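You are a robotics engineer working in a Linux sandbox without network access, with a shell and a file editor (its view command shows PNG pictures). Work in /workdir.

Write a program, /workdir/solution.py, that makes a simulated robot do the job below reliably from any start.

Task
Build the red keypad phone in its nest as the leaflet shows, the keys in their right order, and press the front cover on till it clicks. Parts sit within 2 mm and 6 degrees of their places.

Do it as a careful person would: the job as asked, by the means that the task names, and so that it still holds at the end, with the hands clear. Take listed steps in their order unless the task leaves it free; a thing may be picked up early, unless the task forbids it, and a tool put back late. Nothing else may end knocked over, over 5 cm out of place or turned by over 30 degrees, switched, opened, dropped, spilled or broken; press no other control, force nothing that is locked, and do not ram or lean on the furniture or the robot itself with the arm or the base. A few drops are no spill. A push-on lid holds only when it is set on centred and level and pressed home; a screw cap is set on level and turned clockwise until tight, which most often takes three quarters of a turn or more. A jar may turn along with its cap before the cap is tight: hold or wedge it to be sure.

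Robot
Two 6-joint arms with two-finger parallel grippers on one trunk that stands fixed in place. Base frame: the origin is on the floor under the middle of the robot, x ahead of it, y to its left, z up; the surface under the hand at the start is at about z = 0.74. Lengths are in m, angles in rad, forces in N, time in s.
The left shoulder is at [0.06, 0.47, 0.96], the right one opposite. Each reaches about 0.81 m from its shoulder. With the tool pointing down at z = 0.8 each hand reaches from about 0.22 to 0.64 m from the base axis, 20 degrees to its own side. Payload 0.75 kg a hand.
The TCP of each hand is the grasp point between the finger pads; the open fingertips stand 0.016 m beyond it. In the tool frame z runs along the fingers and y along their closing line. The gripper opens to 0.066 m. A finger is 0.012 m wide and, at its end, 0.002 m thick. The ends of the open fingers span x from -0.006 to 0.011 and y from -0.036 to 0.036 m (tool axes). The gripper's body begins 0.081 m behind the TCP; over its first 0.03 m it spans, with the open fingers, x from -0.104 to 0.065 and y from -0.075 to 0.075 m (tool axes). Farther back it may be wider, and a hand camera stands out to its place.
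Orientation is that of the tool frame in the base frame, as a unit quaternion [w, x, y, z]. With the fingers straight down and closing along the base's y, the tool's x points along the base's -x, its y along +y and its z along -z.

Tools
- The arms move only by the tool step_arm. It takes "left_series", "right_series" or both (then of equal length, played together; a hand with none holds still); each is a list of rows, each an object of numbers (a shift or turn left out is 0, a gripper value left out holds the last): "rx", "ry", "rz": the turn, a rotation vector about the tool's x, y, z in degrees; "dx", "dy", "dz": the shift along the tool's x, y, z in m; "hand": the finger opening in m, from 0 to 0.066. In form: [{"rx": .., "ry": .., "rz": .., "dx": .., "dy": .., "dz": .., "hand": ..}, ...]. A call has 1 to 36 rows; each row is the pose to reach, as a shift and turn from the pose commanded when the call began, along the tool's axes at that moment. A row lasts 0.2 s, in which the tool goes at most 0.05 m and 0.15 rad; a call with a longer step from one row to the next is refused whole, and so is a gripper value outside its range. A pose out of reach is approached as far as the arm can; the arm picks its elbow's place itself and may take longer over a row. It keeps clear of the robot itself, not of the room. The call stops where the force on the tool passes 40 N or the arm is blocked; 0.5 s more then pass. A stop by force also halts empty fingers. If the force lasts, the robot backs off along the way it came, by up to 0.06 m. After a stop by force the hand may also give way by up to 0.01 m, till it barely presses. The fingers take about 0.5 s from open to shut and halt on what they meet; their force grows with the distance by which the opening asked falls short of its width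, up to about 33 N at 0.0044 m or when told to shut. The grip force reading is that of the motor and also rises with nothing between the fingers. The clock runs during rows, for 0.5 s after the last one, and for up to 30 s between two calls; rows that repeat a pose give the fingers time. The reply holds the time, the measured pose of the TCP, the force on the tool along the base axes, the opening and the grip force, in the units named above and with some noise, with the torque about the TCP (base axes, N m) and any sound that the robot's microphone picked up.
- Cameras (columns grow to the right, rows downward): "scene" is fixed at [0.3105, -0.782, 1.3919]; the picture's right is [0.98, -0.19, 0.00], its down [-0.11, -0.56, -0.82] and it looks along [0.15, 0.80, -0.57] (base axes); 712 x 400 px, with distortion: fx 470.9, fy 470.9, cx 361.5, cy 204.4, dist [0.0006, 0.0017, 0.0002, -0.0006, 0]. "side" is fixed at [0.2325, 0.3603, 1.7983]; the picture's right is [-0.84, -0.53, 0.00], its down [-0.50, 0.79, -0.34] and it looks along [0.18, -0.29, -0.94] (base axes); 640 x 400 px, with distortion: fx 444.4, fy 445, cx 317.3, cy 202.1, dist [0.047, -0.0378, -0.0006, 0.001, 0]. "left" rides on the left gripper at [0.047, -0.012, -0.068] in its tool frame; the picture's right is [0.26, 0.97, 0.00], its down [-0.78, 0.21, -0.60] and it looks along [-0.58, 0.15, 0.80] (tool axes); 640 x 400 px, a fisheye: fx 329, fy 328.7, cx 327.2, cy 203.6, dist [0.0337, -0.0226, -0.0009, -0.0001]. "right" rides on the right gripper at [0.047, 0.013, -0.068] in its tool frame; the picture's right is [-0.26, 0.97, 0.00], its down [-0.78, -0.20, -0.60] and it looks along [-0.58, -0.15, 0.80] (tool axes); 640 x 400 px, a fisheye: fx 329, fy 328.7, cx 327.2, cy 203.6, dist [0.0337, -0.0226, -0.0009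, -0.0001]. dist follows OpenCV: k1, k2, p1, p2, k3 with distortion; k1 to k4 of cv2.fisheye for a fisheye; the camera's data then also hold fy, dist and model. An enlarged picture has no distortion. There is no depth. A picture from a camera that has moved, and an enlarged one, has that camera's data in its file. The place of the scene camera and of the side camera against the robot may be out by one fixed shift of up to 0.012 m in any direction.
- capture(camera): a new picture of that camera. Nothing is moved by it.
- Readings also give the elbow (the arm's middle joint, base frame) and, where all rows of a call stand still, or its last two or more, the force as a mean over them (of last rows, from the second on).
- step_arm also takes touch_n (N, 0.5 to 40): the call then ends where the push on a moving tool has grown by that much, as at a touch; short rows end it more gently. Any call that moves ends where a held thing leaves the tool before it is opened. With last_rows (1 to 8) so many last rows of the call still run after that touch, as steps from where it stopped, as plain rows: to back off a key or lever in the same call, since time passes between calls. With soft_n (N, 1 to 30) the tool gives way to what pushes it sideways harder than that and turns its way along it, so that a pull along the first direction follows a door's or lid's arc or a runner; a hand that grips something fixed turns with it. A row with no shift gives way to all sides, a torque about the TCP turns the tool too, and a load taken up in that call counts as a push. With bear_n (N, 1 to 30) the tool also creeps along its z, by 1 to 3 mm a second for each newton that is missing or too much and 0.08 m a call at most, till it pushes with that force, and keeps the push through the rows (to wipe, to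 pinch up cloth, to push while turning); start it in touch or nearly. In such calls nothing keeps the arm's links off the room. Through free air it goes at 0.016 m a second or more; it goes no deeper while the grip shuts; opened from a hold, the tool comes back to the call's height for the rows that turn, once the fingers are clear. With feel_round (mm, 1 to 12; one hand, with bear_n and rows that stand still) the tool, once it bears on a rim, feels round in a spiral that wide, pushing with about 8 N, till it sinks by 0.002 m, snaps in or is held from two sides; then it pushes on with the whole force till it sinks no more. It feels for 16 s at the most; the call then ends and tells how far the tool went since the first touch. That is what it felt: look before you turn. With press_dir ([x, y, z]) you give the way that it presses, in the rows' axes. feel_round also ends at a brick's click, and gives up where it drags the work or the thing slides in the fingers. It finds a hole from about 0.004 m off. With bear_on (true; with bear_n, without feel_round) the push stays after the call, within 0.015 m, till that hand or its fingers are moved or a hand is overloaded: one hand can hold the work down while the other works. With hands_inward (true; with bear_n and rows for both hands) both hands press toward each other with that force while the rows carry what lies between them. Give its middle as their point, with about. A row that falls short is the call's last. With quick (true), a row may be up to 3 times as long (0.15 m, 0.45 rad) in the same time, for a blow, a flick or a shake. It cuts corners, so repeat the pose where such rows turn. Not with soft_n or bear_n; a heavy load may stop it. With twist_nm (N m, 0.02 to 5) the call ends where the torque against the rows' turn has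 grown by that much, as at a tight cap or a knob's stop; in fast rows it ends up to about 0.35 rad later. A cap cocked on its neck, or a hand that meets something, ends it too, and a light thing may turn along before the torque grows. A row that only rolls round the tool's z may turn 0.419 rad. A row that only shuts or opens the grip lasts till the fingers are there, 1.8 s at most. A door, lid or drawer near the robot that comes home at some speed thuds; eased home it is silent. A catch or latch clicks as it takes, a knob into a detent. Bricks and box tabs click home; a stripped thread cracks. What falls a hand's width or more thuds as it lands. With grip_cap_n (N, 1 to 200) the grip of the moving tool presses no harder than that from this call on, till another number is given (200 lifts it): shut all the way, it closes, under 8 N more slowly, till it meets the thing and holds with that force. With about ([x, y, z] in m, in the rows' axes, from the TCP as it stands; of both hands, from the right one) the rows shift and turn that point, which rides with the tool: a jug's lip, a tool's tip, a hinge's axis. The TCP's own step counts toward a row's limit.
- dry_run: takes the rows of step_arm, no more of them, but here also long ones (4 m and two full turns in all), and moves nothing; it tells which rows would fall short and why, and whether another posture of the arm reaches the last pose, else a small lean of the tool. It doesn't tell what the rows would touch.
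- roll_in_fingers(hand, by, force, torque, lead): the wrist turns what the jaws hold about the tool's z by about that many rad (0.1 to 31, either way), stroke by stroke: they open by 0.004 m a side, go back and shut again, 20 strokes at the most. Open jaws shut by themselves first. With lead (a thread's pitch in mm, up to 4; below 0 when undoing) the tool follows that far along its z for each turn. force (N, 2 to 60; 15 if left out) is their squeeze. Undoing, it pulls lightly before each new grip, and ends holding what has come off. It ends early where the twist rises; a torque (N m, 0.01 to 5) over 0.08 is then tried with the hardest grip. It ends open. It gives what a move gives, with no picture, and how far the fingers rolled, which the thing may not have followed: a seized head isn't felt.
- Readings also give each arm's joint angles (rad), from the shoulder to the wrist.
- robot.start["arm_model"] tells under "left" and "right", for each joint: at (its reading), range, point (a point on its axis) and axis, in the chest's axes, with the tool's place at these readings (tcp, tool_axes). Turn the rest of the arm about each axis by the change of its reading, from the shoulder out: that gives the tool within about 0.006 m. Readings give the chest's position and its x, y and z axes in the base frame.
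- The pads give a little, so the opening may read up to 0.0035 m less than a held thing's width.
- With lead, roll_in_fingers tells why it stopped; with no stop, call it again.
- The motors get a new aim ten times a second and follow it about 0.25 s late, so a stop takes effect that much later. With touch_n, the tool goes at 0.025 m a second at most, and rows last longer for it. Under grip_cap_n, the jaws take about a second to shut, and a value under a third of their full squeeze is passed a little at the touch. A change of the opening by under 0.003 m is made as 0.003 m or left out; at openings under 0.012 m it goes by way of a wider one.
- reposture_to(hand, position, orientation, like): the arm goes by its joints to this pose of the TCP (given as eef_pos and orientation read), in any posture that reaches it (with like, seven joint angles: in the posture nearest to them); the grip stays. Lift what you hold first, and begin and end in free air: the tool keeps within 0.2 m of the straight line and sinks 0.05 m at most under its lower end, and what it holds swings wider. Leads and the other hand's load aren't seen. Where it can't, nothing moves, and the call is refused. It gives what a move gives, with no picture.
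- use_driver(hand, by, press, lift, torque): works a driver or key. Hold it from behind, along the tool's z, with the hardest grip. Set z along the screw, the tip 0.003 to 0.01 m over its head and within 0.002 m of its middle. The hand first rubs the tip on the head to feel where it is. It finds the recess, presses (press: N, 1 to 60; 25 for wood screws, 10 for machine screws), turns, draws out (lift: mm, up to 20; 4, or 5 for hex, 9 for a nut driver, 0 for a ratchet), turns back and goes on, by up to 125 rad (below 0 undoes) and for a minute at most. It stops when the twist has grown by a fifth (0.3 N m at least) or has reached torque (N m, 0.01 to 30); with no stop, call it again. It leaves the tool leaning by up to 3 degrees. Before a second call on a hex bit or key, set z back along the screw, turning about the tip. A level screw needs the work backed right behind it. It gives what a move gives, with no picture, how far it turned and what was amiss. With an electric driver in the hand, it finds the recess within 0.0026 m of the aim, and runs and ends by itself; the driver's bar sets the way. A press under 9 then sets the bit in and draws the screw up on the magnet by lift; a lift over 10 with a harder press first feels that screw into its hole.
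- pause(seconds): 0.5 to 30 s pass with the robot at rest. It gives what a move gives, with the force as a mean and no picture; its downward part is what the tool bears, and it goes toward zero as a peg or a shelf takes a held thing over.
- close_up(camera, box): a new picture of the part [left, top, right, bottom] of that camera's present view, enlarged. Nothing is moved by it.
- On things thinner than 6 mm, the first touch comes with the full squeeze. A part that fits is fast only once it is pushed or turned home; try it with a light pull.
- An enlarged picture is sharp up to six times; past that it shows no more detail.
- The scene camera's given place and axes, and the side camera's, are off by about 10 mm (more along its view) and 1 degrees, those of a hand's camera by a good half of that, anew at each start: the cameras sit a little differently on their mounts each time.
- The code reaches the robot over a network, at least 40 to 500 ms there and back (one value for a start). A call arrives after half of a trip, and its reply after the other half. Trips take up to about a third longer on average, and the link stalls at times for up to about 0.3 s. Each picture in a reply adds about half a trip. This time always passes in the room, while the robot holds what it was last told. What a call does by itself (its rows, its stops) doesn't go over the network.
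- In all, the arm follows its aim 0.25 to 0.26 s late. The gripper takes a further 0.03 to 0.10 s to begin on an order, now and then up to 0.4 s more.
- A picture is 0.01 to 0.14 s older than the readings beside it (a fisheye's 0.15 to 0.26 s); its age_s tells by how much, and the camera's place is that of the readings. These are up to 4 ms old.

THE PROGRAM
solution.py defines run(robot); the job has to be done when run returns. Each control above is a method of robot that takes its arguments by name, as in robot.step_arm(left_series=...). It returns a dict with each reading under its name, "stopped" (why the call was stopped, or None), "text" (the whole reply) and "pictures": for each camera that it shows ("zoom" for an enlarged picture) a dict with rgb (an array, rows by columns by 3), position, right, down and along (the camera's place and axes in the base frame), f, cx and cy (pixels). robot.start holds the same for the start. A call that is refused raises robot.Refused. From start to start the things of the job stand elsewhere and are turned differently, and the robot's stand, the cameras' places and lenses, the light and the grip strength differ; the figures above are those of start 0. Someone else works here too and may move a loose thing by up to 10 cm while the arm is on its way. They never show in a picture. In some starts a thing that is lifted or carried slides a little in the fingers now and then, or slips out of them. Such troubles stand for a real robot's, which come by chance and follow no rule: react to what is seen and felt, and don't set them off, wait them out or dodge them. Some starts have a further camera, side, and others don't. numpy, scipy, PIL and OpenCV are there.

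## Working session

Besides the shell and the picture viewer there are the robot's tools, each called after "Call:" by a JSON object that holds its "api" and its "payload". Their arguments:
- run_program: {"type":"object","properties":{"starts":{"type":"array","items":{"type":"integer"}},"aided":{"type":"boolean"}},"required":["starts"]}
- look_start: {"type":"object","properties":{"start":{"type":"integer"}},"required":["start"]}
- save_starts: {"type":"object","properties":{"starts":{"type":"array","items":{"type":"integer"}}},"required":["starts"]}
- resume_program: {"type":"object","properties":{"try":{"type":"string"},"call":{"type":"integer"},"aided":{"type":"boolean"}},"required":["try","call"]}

Start 0 reads:
time: 0.0
left_eef_pos: [0.3443, 0.2377, 1.0201]
left_orientation: [-0.004, 0.001, 1.0, 0.004]
left_force: [0.6, 0.3, 0.5]
left_torque: [0.01, 0.02, -0.05]
left_opening: 0.0659
left_grasp_force: 0.1
left_joint angles: [0.686, 0.04, 0.0, 1.655, 0.0, 1.457, 0.684]
left_elbow: [0.1159, 0.425, 1.2569]
right_eef_pos: [0.2842, -0.0586, 1.0774]
right_orientation: [-0.003, 0.0, 1.0, -0.006]
right_force: [-0.6, 0.3, -0.3]
right_torque: [-0.01, 0.02, 0.02]
right_opening: 0.0659
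right_grasp_force: 0.1
right_joint angles: [1.072, 0.431, 0.0, 0.904, 0.0, 1.82, 1.07]
right_elbow: [0.1461, -0.3118, 1.208]
chest position: [-0.0002, -0.0, 0.9599]
chest axes: [[1.0, -0.0002, 0.0], [0.0002, 1.0, 0.0], [0.0, 0.0, 1.0]]
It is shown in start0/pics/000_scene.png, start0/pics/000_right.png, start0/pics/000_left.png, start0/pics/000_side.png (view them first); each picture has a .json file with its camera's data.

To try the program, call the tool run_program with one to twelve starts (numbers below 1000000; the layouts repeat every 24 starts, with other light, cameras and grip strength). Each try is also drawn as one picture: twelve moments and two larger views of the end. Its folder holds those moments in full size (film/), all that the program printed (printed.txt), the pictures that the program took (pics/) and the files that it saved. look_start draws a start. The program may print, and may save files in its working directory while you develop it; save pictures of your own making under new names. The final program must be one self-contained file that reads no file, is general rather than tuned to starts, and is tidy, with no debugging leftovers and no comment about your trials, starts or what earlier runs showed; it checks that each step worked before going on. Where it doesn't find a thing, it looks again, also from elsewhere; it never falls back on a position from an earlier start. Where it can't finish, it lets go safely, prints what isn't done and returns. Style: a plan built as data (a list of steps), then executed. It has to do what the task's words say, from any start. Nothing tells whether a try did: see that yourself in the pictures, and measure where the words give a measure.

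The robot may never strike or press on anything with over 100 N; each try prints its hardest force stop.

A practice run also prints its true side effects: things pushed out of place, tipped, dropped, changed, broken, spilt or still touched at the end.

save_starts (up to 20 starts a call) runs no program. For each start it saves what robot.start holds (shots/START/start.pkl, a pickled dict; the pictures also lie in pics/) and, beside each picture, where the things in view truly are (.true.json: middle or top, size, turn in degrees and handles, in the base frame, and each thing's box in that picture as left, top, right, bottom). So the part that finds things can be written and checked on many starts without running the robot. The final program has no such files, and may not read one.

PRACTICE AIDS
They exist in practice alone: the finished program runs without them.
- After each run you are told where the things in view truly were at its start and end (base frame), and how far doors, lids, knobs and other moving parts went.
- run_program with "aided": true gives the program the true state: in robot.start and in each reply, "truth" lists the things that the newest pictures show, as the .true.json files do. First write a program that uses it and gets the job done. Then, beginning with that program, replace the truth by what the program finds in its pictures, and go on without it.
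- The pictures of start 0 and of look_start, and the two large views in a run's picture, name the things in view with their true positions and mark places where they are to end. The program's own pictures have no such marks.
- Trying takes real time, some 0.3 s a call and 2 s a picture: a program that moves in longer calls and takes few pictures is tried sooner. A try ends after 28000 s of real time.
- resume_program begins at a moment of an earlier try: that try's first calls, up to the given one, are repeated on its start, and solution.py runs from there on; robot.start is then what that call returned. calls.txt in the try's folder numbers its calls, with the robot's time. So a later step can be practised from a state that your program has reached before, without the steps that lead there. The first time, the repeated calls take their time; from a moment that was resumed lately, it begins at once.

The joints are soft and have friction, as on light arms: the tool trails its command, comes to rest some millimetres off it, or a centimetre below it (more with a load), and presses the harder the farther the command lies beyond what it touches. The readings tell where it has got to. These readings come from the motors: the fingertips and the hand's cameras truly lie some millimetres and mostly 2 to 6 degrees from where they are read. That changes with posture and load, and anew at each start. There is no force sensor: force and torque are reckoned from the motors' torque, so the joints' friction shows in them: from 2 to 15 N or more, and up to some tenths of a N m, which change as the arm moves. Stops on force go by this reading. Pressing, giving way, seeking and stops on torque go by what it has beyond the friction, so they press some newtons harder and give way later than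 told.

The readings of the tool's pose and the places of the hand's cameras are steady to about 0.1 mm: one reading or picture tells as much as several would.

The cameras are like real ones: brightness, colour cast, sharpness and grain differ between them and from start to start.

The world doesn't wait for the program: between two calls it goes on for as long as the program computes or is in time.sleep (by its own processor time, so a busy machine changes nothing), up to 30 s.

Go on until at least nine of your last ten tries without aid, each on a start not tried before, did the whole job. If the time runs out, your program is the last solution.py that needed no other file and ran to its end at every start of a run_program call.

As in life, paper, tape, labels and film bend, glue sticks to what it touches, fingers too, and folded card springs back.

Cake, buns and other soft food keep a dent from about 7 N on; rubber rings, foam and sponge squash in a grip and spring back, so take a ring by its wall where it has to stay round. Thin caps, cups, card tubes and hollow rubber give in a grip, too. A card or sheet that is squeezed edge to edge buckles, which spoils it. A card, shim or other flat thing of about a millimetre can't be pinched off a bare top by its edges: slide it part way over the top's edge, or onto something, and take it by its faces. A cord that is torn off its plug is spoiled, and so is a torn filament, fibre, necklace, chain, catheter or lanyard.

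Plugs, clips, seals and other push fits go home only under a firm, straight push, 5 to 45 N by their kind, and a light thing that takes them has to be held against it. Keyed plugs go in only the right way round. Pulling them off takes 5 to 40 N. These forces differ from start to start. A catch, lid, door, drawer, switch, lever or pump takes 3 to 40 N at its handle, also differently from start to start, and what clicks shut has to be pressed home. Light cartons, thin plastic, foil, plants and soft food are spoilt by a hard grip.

```bash
cd /workdir; ls -laR . | head -60; for f in start0/pics/*.json; do echo $f; cat $f; echo; done; nproc; python3 -V
```

```text
.:
total 16
drwxr-xr-x  4 agent agent 4096 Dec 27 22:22 .
drwxr-xr-x 22 root  root  4096 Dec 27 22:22 ..
drwxr-xr-x  2 agent agent 4096 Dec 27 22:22 pics
drwxr-xr-x  3 agent agent 4096 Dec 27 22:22 start0

./pics:
total 8
drwxr-xr-x 2 agent agent 4096 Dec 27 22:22 .
drwxr-xr-x 4 agent agent 4096 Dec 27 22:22 ..

./start0:
total 12
drwxr-xr-x 3 agent agent 4096 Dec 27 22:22 .
drwxr-xr-x 4 agent agent 4096 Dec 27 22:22 ..
drwxr-xr-x 2 agent agent 4096 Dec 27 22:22 pics

./start0/pics:
total 1556
drwxr-xr-x 2 agent agent   4096 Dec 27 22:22 .
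drwxr-xr-x 3 agent agent   4096 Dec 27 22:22 ..
-rw-r--r-- 1 agent agent    275 Jan  1  1970 000_left.json
-rw-r--r-- 1 agent agent 413433 Jan  1  1970 000_left.png
-rw-r--r-- 1 agent agent    278 Jan  1  1970 000_right.json
-rw-r--r-- 1 agent agent 345585 Jan  1  1970 000_right.png
-rw-r--r-- 1 agent agent    276 Jan  1  1970 000_scene.json
-rw-r--r-- 1 agent agent 405608 Jan  1  1970 000_scene.png
-rw-r--r-- 1 agent agent    273 Jan  1  1970 000_side.json
-rw-r--r-- 1 agent agent 394770 Jan  1  1970 000_side.png
start0/pics/000_left.json
{"position": [0.297, 0.2256, 1.0883], "right": [-0.2525, 0.9676, 0.0085], "down": [0.7819, 0.1989, 0.5909], "along": [0.5701, 0.1558, -0.8067], "f": 329.0, "cx": 327.2, "cy": 203.6, "fy": 328.7, "dist": [0.0337, -0.0226, -0.0009, -0.0001], "model": "fisheye", "age_s": 0.217}
start0/pics/000_right.json
{"position": [0.2368, -0.0441, 1.1448], "right": [0.2574, 0.9662, -0.015], "down": [0.7788, -0.1982, 0.5952], "along": [0.5722, -0.1649, -0.8034], "f": 329.0, "cx": 327.2, "cy": 203.6, "fy": 328.7, "dist": [0.0337, -0.0226, -0.0009, -0.0001], "model": "fisheye", "age_s": 0.216}
start0/pics/000_scene.json
{"position": [0.3105, -0.782, 1.3919], "right": [0.9821, -0.1883, 0.0], "down": [-0.1082, -0.5645, -0.8183], "along": [0.1541, 0.8037, -0.5748], "f": 470.9, "cx": 361.5, "cy": 204.4, "fy": 470.9, "dist": [0.0006, 0.0017, 0.0002, -0.0006, 0], "model": "radial", "age_s": 0.027}
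start0/pics/000_side.json
{"position": [0.2325, 0.3603, 1.7983], "right": [-0.845, -0.5347, 0.0], "down": [-0.5022, 0.7937, -0.3432], "along": [0.1835, -0.29, -0.9393], "f": 444.4, "cx": 317.3, "cy": 202.1, "fy": 445.0, "dist": [0.047, -0.0378, -0.0006, 0.001, 0], "model": "radial", "age_s": 0.039}
2
Python 3.13.15
```

View /workdir/start0/pics/000_scene.png

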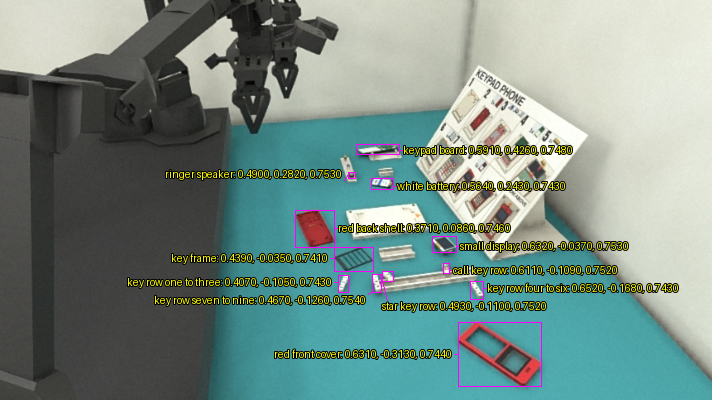

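View /workdir/start0/pics/000_right.png

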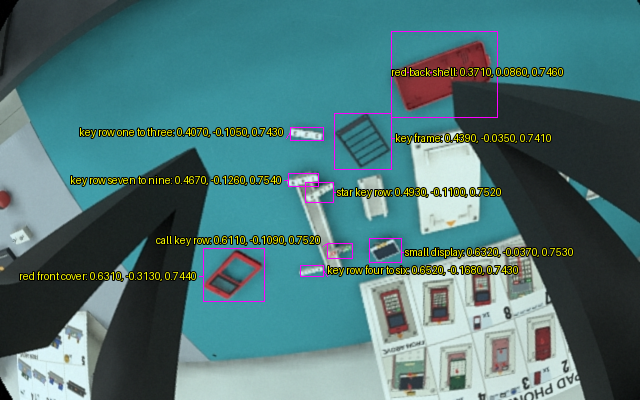

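View /workdir/start0/pics/000_left.png

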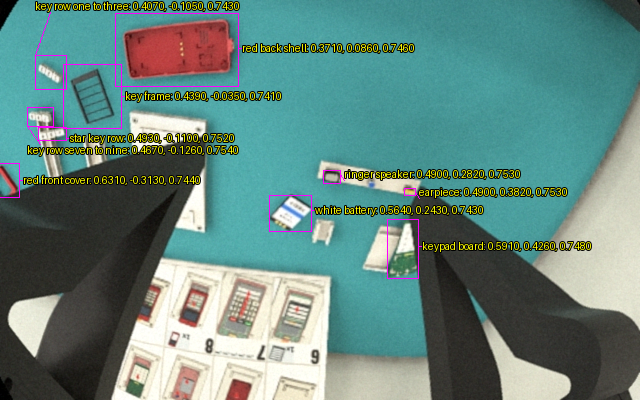

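View /workdir/start0/pics/000_side.png

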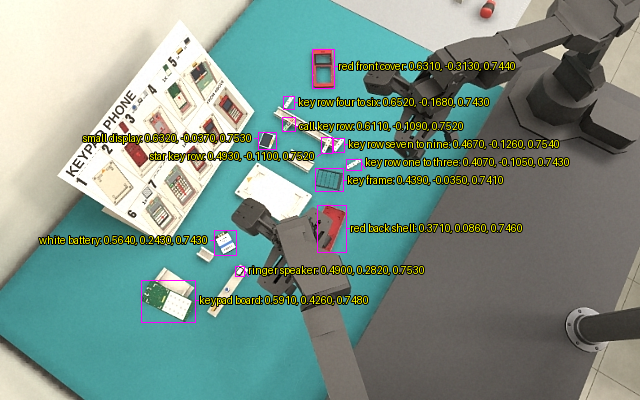

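Call:
{"api": "save_starts", "payload": {"starts": [0,1,2,3,4,5,6,7,8,9,10,11,12,13,14,15,16,17,18,19]}}

```text
shots/0: start.pkl, pics/000_scene.true.json, pics/000_right.true.json, pics/000_left.true.json, pics/000_side.true.json
shots/1: start.pkl, pics/000_scene.true.json, pics/000_right.true.json, pics/000_left.true.json, pics/000_side.true.json
shots/2: start.pkl, pics/000_scene.true.json, pics/000_right.true.json, pics/000_left.true.json, pics/000_side.true.json
shots/3: start.pkl, pics/000_scene.true.json, pics/000_right.true.json, pics/000_left.true.json, pics/000_side.true.json
shots/4: start.pkl, pics/000_scene.true.json, pics/000_right.true.json, pics/000_left.true.json, pics/000_side.true.json
shots/5: start.pkl, pics/000_scene.true.json, pics/000_right.true.json, pics/000_left.true.json, pics/000_side.true.json
shots/6: start.pkl, pics/000_scene.true.json, pics/000_right.true.json, pics/000_left.true.json, pics/000_side.true.json
shots/7: start.pkl, pics/000_scene.true.json, pics/000_right.true.json, pics/000_left.true.json, pics/000_side.true.json
shots/8: start.pkl, pics/000_scene.true.json, pics/000_right.true.json, pics/000_left.true.json, pics/000_side.true.json
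shots/9: start.pkl, pics/000_scene.true.json, pics/000_right.true.json, pics/000_left.true.json, pics/000_side.true.json
shots/10: start.pkl, pics/000_scene.true.json, pics/000_right.true.json, pics/000_left.true.json, pics/000_side.true.json
shots/11: start.pkl, pics/000_scene.true.json, pics/000_right.true.json, pics/000_left.true.json, pics/000_side.true.json
shots/12: start.pkl, pics/000_scene.true.json, pics/000_right.true.json, pics/000_left.true.json, pics/000_side.true.json
shots/13: start.pkl, pics/000_scene.true.json, pics/000_right.true.json, pics/000_left.true.json, pics/000_side.true.json
shots/14: start.pkl, pics/000_scene.true.json, pics/000_right.true.json, pics/000_left.true.json, pics/000_side.true.json
shots/15: start.pkl, pics/000_scene.true.json, pics/000_right.true.json, pics/000_left.true.json, pics/000_side.true.json
shots/16: start.pkl, pics/000_scene.true.json, pics/000_right.true.json, pics/000_left.true.json, pics/000_side.true.json
shots/17: start.pkl, pics/000_scene.true.json, pics/000_right.true.json, pics/000_left.true.json, pics/000_side.true.json
shots/18: start.pkl, pics/000_scene.true.json, pics/000_right.true.json, pics/000_left.true.json, pics/000_side.true.json
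shots/19: start.pkl, pics/000_scene.true.json, pics/000_right.true.json, pics/000_left.true.json, pics/000_side.true.json
```

Call:
{"api": "look_start", "payload": {"start": 1}}

```text
time: 0.0
left_eef_pos: [0.3111, 0.1697, 1.0464]
left_orientation: [-0.004, 0.001, 1.0, 0.005]
left_force: [0.8, 0.3, 0.7]
left_torque: [-0.02, -0.01, -0.01]
left_opening: 0.0661
left_grasp_force: 0.1
left_joint angles: [0.874, 0.117, 0.0, 1.47, -0.002, 1.567, 0.873]
left_elbow: [0.1199, 0.398, 1.2511]
right_eef_pos: [0.2829, -0.0634, 1.047]
right_orientation: [-0.003, -0.001, 1.0, -0.005]
right_force: [-0.2, 0.8, -0.3]
right_torque: [0.05, 0.02, 0.0]
right_opening: 0.0661
right_grasp_force: 0.1
right_joint angles: [1.068, 0.386, 0.0, 1.082, 0.002, 1.686, 1.066]
right_elbow: [0.141, -0.3229, 1.216]
chest position: [-0.0, 0.0002, 0.96]
chest axes: [[1.0, 0.0, 0.0], [0.0, 1.0, 0.0], [0.0, 0.0, 1.0]]
pictures: runs/002_start1/pics/000_scene.png, runs/002_start1/pics/000_right.png, runs/002_start1/pics/000_left.png, runs/002_start1/pics/000_side.png
```

```bash
cd /workdir; cat shots/0/pics/000_side.true.json; echo; cat shots/0/pics/000_left.true.json; echo; python3 -c "
import pickle
d=pickle.load(open('shots/0/start.pkl','rb'))
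for k,v in d.items():
    if k=='pictures':
        for c,p in v.items(): print(c,{a:(b if a!='rgb' else b.shape) for a,b in p.items()})
    else: print(k,v)
"; pip list 2>/dev/null; free -g; which gcc g++ cc
```

```text
{"time_s": 0.0, "things": [{"name": "red back shell", "centre": [0.371, 0.086, 0.746], "size": [0.056, 0.128, 0.012], "yaw": 10.0, "tilt": 0, "foot_top_z": [0.74, 0.752], "box": [317, 205, 346, 252]}, {"name": "white battery", "centre": [0.564, 0.243, 0.743], "size": [0.034, 0.05, 0.006], "yaw": -117.0, "tilt": 0, "foot_top_z": [0.74, 0.745], "box": [214, 230, 236, 255]}, {"name": "ringer speaker", "centre": [0.49, 0.282, 0.753], "size": [0.02, 0.014, 0.005], "yaw": -90.0, "tilt": 0, "foot_top_z": [0.751, 0.756], "box": [235, 266, 244, 276]}, {"name": "keypad board", "centre": [0.591, 0.426, 0.748], "size": [0.05, 0.118, 0.003], "yaw": -82.0, "tilt": 15, "foot_top_z": [0.74, 0.756], "box": [141, 280, 195, 322]}, {"name": "small display", "centre": [0.632, -0.037, 0.753], "size": [0.042, 0.034, 0.004], "yaw": -75.0, "tilt": 0, "foot_top_z": [0.751, 0.755], "box": [258, 132, 276, 149]}, {"name": "earpiece", "centre": [0.49, 0.382, 0.753], "size": [0.014, 0.006, 0.004], "yaw": -90.0, "tilt": 0, "foot_top_z": [0.751, 0.755]}, {"name": "key frame", "centre": [0.439, -0.035, 0.741], "size": [0.049, 0.064, 0.003], "yaw": -70.0, "tilt": 0, "foot_top_z": [0.74, 0.743], "box": [315, 168, 343, 191]}, {"name": "call key row", "centre": [0.611, -0.109, 0.752], "size": [0.041, 0.009, 0.007], "yaw": -104.0, "tilt": 24, "foot_top_z": [0.74, 0.763], "box": [282, 117, 295, 131]}, {"name": "key row one to three", "centre": [0.407, -0.105, 0.743], "size": [0.041, 0.009, 0.007], "yaw": -115.0, "tilt": 0, "foot_top_z": [0.74, 0.747], "box": [346, 159, 361, 170]}, {"name": "key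 row four to six", "centre": [0.652, -0.168, 0.743], "size": [0.041, 0.009, 0.007], "yaw": -87.0, "tilt": 0, "foot_top_z": [0.74, 0.747], "box": [283, 96, 294, 109]}, {"name": "key row seven to nine", "centre": [0.467, -0.126, 0.754], "size": [0.041, 0.009, 0.007], "yaw": -92.0, "tilt": 0, "foot_top_z": [0.751, 0.758], "box": [333, 138, 344, 152]}, {"name": "star key row", "centre": [0.493, -0.11, 0.752], "size": [0.041, 0.009, 0.007], "yaw": -86.0, "tilt": 25, "foot_top_z": [0.74, 0.764], "box": [321, 137, 332, 153]}, {"name": "red front cover", "centre": [0.631, -0.313, 0.744], "size": [0.056, 0.124, 0.008], "yaw": -146.0, "tilt": 0, "foot_top_z": [0.74, 0.748], "box": [312, 49, 334, 88]}]}
{"time_s": 0.0, "things": [{"name": "red back shell", "centre": [0.371, 0.086, 0.746], "size": [0.056, 0.128, 0.012], "yaw": 10.0, "tilt": 0, "foot_top_z": [0.74, 0.752], "box": [115, 13, 238, 86]}, {"name": "white battery", "centre": [0.564, 0.243, 0.743], "size": [0.034, 0.05, 0.006], "yaw": -117.0, "tilt": 0, "foot_top_z": [0.74, 0.745], "box": [269, 195, 311, 231]}, {"name": "ringer speaker", "centre": [0.49, 0.282, 0.753], "size": [0.02, 0.014, 0.005], "yaw": -90.0, "tilt": 0, "foot_top_z": [0.751, 0.756], "box": [323, 170, 340, 183]}, {"name": "keypad board", "centre": [0.591, 0.426, 0.748], "size": [0.05, 0.118, 0.003], "yaw": -82.0, "tilt": 15, "foot_top_z": [0.74, 0.756], "box": [387, 219, 418, 278]}, {"name": "small display", "centre": [0.632, -0.037, 0.753], "size": [0.042, 0.034, 0.004], "yaw": -75.0, "tilt": 0, "foot_top_z": [0.751, 0.755]}, {"name": "earpiece", "centre": [0.49, 0.382, 0.753], "size": [0.014, 0.006, 0.004], "yaw": -90.0, "tilt": 0, "foot_top_z": [0.751, 0.755], "box": [404, 188, 415, 195]}, {"name": "key frame", "centre": [0.439, -0.035, 0.741], "size":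 [0.049, 0.064, 0.003], "yaw": -70.0, "tilt": 0, "foot_top_z": [0.74, 0.743], "box": [63, 64, 121, 128]}, {"name": "call key row", "centre": [0.611, -0.109, 0.752], "size": [0.041, 0.009, 0.007], "yaw": -104.0, "tilt": 24, "foot_top_z": [0.74, 0.763]}, {"name": "key row one to three", "centre": [0.407, -0.105, 0.743], "size": [0.041, 0.009, 0.007], "yaw": -115.0, "tilt": 0, "foot_top_z": [0.74, 0.747], "box": [35, 55, 66, 89]}, {"name": "key row four to six", "centre": [0.652, -0.168, 0.743], "size": [0.041, 0.009, 0.007], "yaw": -87.0, "tilt": 0, "foot_top_z": [0.74, 0.747]}, {"name": "key row seven to nine", "centre": [0.467, -0.126, 0.754], "size": [0.041, 0.009, 0.007], "yaw": -92.0, "tilt": 0, "foot_top_z": [0.751, 0.758], "box": [27, 107, 53, 126]}, {"name": "star key row", "centre": [0.493, -0.11, 0.752], "size": [0.041, 0.009, 0.007], "yaw": -86.0, "tilt": 25, "foot_top_z": [0.74, 0.764], "box": [38, 127, 66, 140]}, {"name": "red front cover", "centre": [0.631, -0.313, 0.744], "size": [0.056, 0.124, 0.008], "yaw": -146.0, "tilt": 0, "foot_top_z": [0.74, 0.748], "box": [-19, 163, 19, 197]}]}
stopped None
text time: 0.0
left_eef_pos: [0.3443, 0.2377, 1.0201]
left_orientation: [-0.004, 0.001, 1.0, 0.004]
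left_force: [0.6, 0.3, 0.5]
left_torque: [0.01, 0.02, -0.05]
left_opening: 0.0659
left_grasp_force: 0.1
left_joint angles: [0.686, 0.04, 0.0, 1.655, 0.0, 1.457, 0.684]
left_elbow: [0.1159, 0.425, 1.2569]
right_eef_pos: [0.2842, -0.0586, 1.0774]
right_orientation: [-0.003, 0.0, 1.0, -0.006]
right_force: [-0.6, 0.3, -0.3]
right_torque: [-0.01, 0.02, 0.02]
right_opening: 0.0659
right_grasp_force: 0.1
right_joint angles: [1.072, 0.431, 0.0, 0.904, 0.0, 1.82, 1.07]
right_elbow: [0.1461, -0.3118, 1.208]
chest position: [-0.0002, -0.0, 0.9599]
chest axes: [[1.0, -0.0002, 0.0], [0.0002, 1.0, 0.0], [0.0, 0.0, 1.0]]
time 0.0
left_eef_pos [0.3443, 0.2377, 1.0201]
left_orientation [-0.004, 0.001, 1.0, 0.004]
left_force [0.6, 0.3, 0.5]
left_torque [0.01, 0.02, -0.05]
left_opening 0.0659
left_grasp_force 0.1
left_joint angles [0.686, 0.04, 0.0, 1.655, 0.0, 1.457, 0.684]
left_elbow [0.1159, 0.425, 1.2569]
right_eef_pos [0.2842, -0.0586, 1.0774]
right_orientation [-0.003, 0.0, 1.0, -0.006]
right_force [-0.6, 0.3, -0.3]
right_torque [-0.01, 0.02, 0.02]
right_opening 0.0659
right_grasp_force 0.1
right_joint angles [1.072, 0.431, 0.0, 0.904, 0.0, 1.82, 1.07]
right_elbow [0.1461, -0.3118, 1.208]
chest position [-0.0002, -0.0, 0.9599]
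chest axes [[1.0, -0.0002, 0.0], [0.0002, 1.0, 0.0], [0.0, 0.0, 1.0]]
scene {'position': array([ 0.3105, -0.782 ,  1.3919]), 'right': array([ 0.9821, -0.1883,  0.    ]), 'down': array([-0.1082, -0.5645, -0.8183]), 'along': array([ 0.1541,  0.8037, -0.5748]), 'f': 470.9, 'cx': 361.5, 'cy': 204.4, 'fy': 470.9, 'dist': array([ 0.0006,  0.0017,  0.0002, -0.0006,  0.    ]), 'model': 'radial', 'age_s': 0.027, 'rgb': (400, 712, 3)}
right {'position': array([ 0.2368, -0.0441,  1.1448]), 'right': array([ 0.2574,  0.9662, -0.015 ]), 'down': array([ 0.7788, -0.1982,  0.5952]), 'along': array([ 0.5722, -0.1649, -0.8034]), 'f': 329.0, 'cx': 327.2, 'cy': 203.6, 'fy': 328.7, 'dist': array([ 0.0337, -0.0226, -0.0009, -0.0001]), 'model': 'fisheye', 'age_s': 0.216, 'rgb': (400, 640, 3)}
left {'position': array([0.297 , 0.2256, 1.0883]), 'right': array([-0.2525,  0.9676,  0.0085]), 'down': array([0.7819, 0.1989, 0.5909]), 'along': array([ 0.5701,  0.1558, -0.8067]), 'f': 329.0, 'cx': 327.2, 'cy': 203.6, 'fy': 328.7, 'dist': array([ 0.0337, -0.0226, -0.0009, -0.0001]), 'model': 'fisheye', 'age_s': 0.217, 'rgb': (400, 640, 3)}
side {'position': array([0.2325, 0.3603, 1.7983]), 'right': array([-0.845 , -0.5347,  0.    ]), 'down': array([-0.5022,  0.7937, -0.3432]), 'along': array([ 0.1835, -0.29  , -0.9393]), 'f': 444.4, 'cx': 317.3, 'cy': 202.1, 'fy': 445.0, 'dist': array([ 0.047 , -0.0378, -0.0006,  0.001 ,  0.    ]), 'model': 'radial', 'age_s': 0.039, 'rgb': (400, 640, 3)}
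arm_model {'left': {'at': [0.68522, 0.04084, 0.0, 1.6551, 0.0, 1.45822, 0.68347], 'range': [[-3.05433, 3.05433], [-1.81514, 1.22173], [0.0, 0.0], [0.03491, 3.10669], [-3.05433, 3.05433], [-1.8326, 2.19911], [-3.05433, 3.05433]], 'point': [[0.06, 0.47, -0.048], [0.06, 0.47, 0.0], [0.06, 0.47, 0.0], [0.1156, 0.4246, 0.2973], [0.2692, 0.299, 0.2723], [0.346, 0.2362, 0.2599], [0.345, 0.2371, 0.1551]], 'axis': [[0.0, 0.0, -1.0], [0.6328, 0.7743, 0.0], [0.0, 0.0, 0.0], [0.6328, 0.7743, 0.0], [-0.7682, 0.6279, 0.1249], [0.6328, 0.7743, 0.0], [0.0097, -0.008, 0.9999]], 'slides': [False, False, False, False, False, False, False], 'tcp': [0.3442, 0.2378, 0.0601], 'tool_axes': [[-1.0, 0.0008, 0.009], [0.0009, 1.0, 0.0079], [-0.0089, 0.008, -0.9999]]}, 'right': {'at': [1.07198, 0.43162, 0.0, 0.90443, 0.0, 1.81968, 1.07041], 'range': [[-3.05433, 3.05433], [-1.81514, 1.22173], [0.0, 0.0], [0.03491, 3.10669], [-3.05433, 3.05433], [-1.8326, 2.19911], [-3.05433, 3.05433]], 'point': [[0.06, -0.47, -0.0481], [0.06, -0.47, 0.0], [0.06, -0.47, 0.0], [0.1459, -0.3123, 0.2476], [0.239, -0.1415, 0.2941], [0.2855, -0.0561, 0.3173], [0.2848, -0.0574, 0.2126]], 'axis': [[0.0, 0.0, 1.0], [-0.8782, 0.4784, 0.0], [0.0, 0.0, 0.0], [-0.8782, 0.4784, 0.0], [0.4652, 0.8541, 0.2325], [-0.8782, 0.4784, -0.0001], [-0.0067, -0.0125, -0.9999]], 'slides': [False, False, False, False, False, False, False], 'tcp': [0.2842, -0.0586, 0.1176], 'tool_axes': [[-1.0, -0.0008, 0.0059], [-0.0009, 0.9999, -0.0125], [-0.0059, -0.0125, -0.9999]]}}
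               total        used        free      shared  buff/cache   available
Mem:               3           0           3           0           0           3
Swap:              0           0           0which: no gcc in (/usr/local/sbin:/usr/local/bin:/usr/sbin:/usr/bin:/sbin:/bin)
which: no g++ in (/usr/local/sbin:/usr/local/bin:/usr/sbin:/usr/bin:/sbin:/bin)
which: no cc in (/usr/local/sbin:/usr/local/bin:/usr/sbin:/usr/bin:/sbin:/bin)
```

Call:
{"api": "save_starts", "payload": {"starts": [20,21,22,23,24,25,26,27,28,29,30,31,32,33,34,35,36,37,38,39]}}

```text
shots/20: start.pkl, pics/000_scene.true.json, pics/000_right.true.json, pics/000_left.true.json, pics/000_side.true.json
shots/21: start.pkl, pics/000_scene.true.json, pics/000_right.true.json, pics/000_left.true.json, pics/000_side.true.json
shots/22: start.pkl, pics/000_scene.true.json, pics/000_right.true.json, pics/000_left.true.json, pics/000_side.true.json
shots/23: start.pkl, pics/000_scene.true.json, pics/000_right.true.json, pics/000_left.true.json, pics/000_side.true.json
shots/24: start.pkl, pics/000_scene.true.json, pics/000_right.true.json, pics/000_left.true.json, pics/000_side.true.json
shots/25: start.pkl, pics/000_scene.true.json, pics/000_right.true.json, pics/000_left.true.json, pics/000_side.true.json
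shots/26: start.pkl, pics/000_scene.true.json, pics/000_right.true.json, pics/000_left.true.json, pics/000_side.true.json
shots/27: start.pkl, pics/000_scene.true.json, pics/000_right.true.json, pics/000_left.true.json, pics/000_side.true.json
shots/28: start.pkl, pics/000_scene.true.json, pics/000_right.true.json, pics/000_left.true.json, pics/000_side.true.json
shots/29: start.pkl, pics/000_scene.true.json, pics/000_right.true.json, pics/000_left.true.json, pics/000_side.true.json
shots/30: start.pkl, pics/000_scene.true.json, pics/000_right.true.json, pics/000_left.true.json, pics/000_side.true.json
shots/31: start.pkl, pics/000_scene.true.json, pics/000_right.true.json, pics/000_left.true.json, pics/000_side.true.json
shots/32: start.pkl, pics/000_scene.true.json, pics/000_right.true.json, pics/000_left.true.json, pics/000_side.true.json
shots/33: start.pkl, pics/000_scene.true.json, pics/000_right.true.json, pics/000_left.true.json, pics/000_side.true.json
shots/34: start.pkl, pics/000_scene.true.json, pics/000_right.true.json, pics/000_left.true.json, pics/000_side.true.json
shots/35: start.pkl, pics/000_scene.true.json, pics/000_right.true.json, pics/000_left.true.json, pics/000_side.true.json
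shots/36: start.pkl, pics/000_scene.true.json, pics/000_right.true.json, pics/000_left.true.json, pics/000_side.true.json
shots/37: start.pkl, pics/000_scene.true.json, pics/000_right.true.json, pics/000_left.true.json, pics/000_side.true.json
shots/38: start.pkl, pics/000_scene.true.json, pics/000_right.true.json, pics/000_left.true.json, pics/000_side.true.json
shots/39: start.pkl, pics/000_scene.true.json, pics/000_right.true.json, pics/000_left.true.json, pics/000_side.true.json
```

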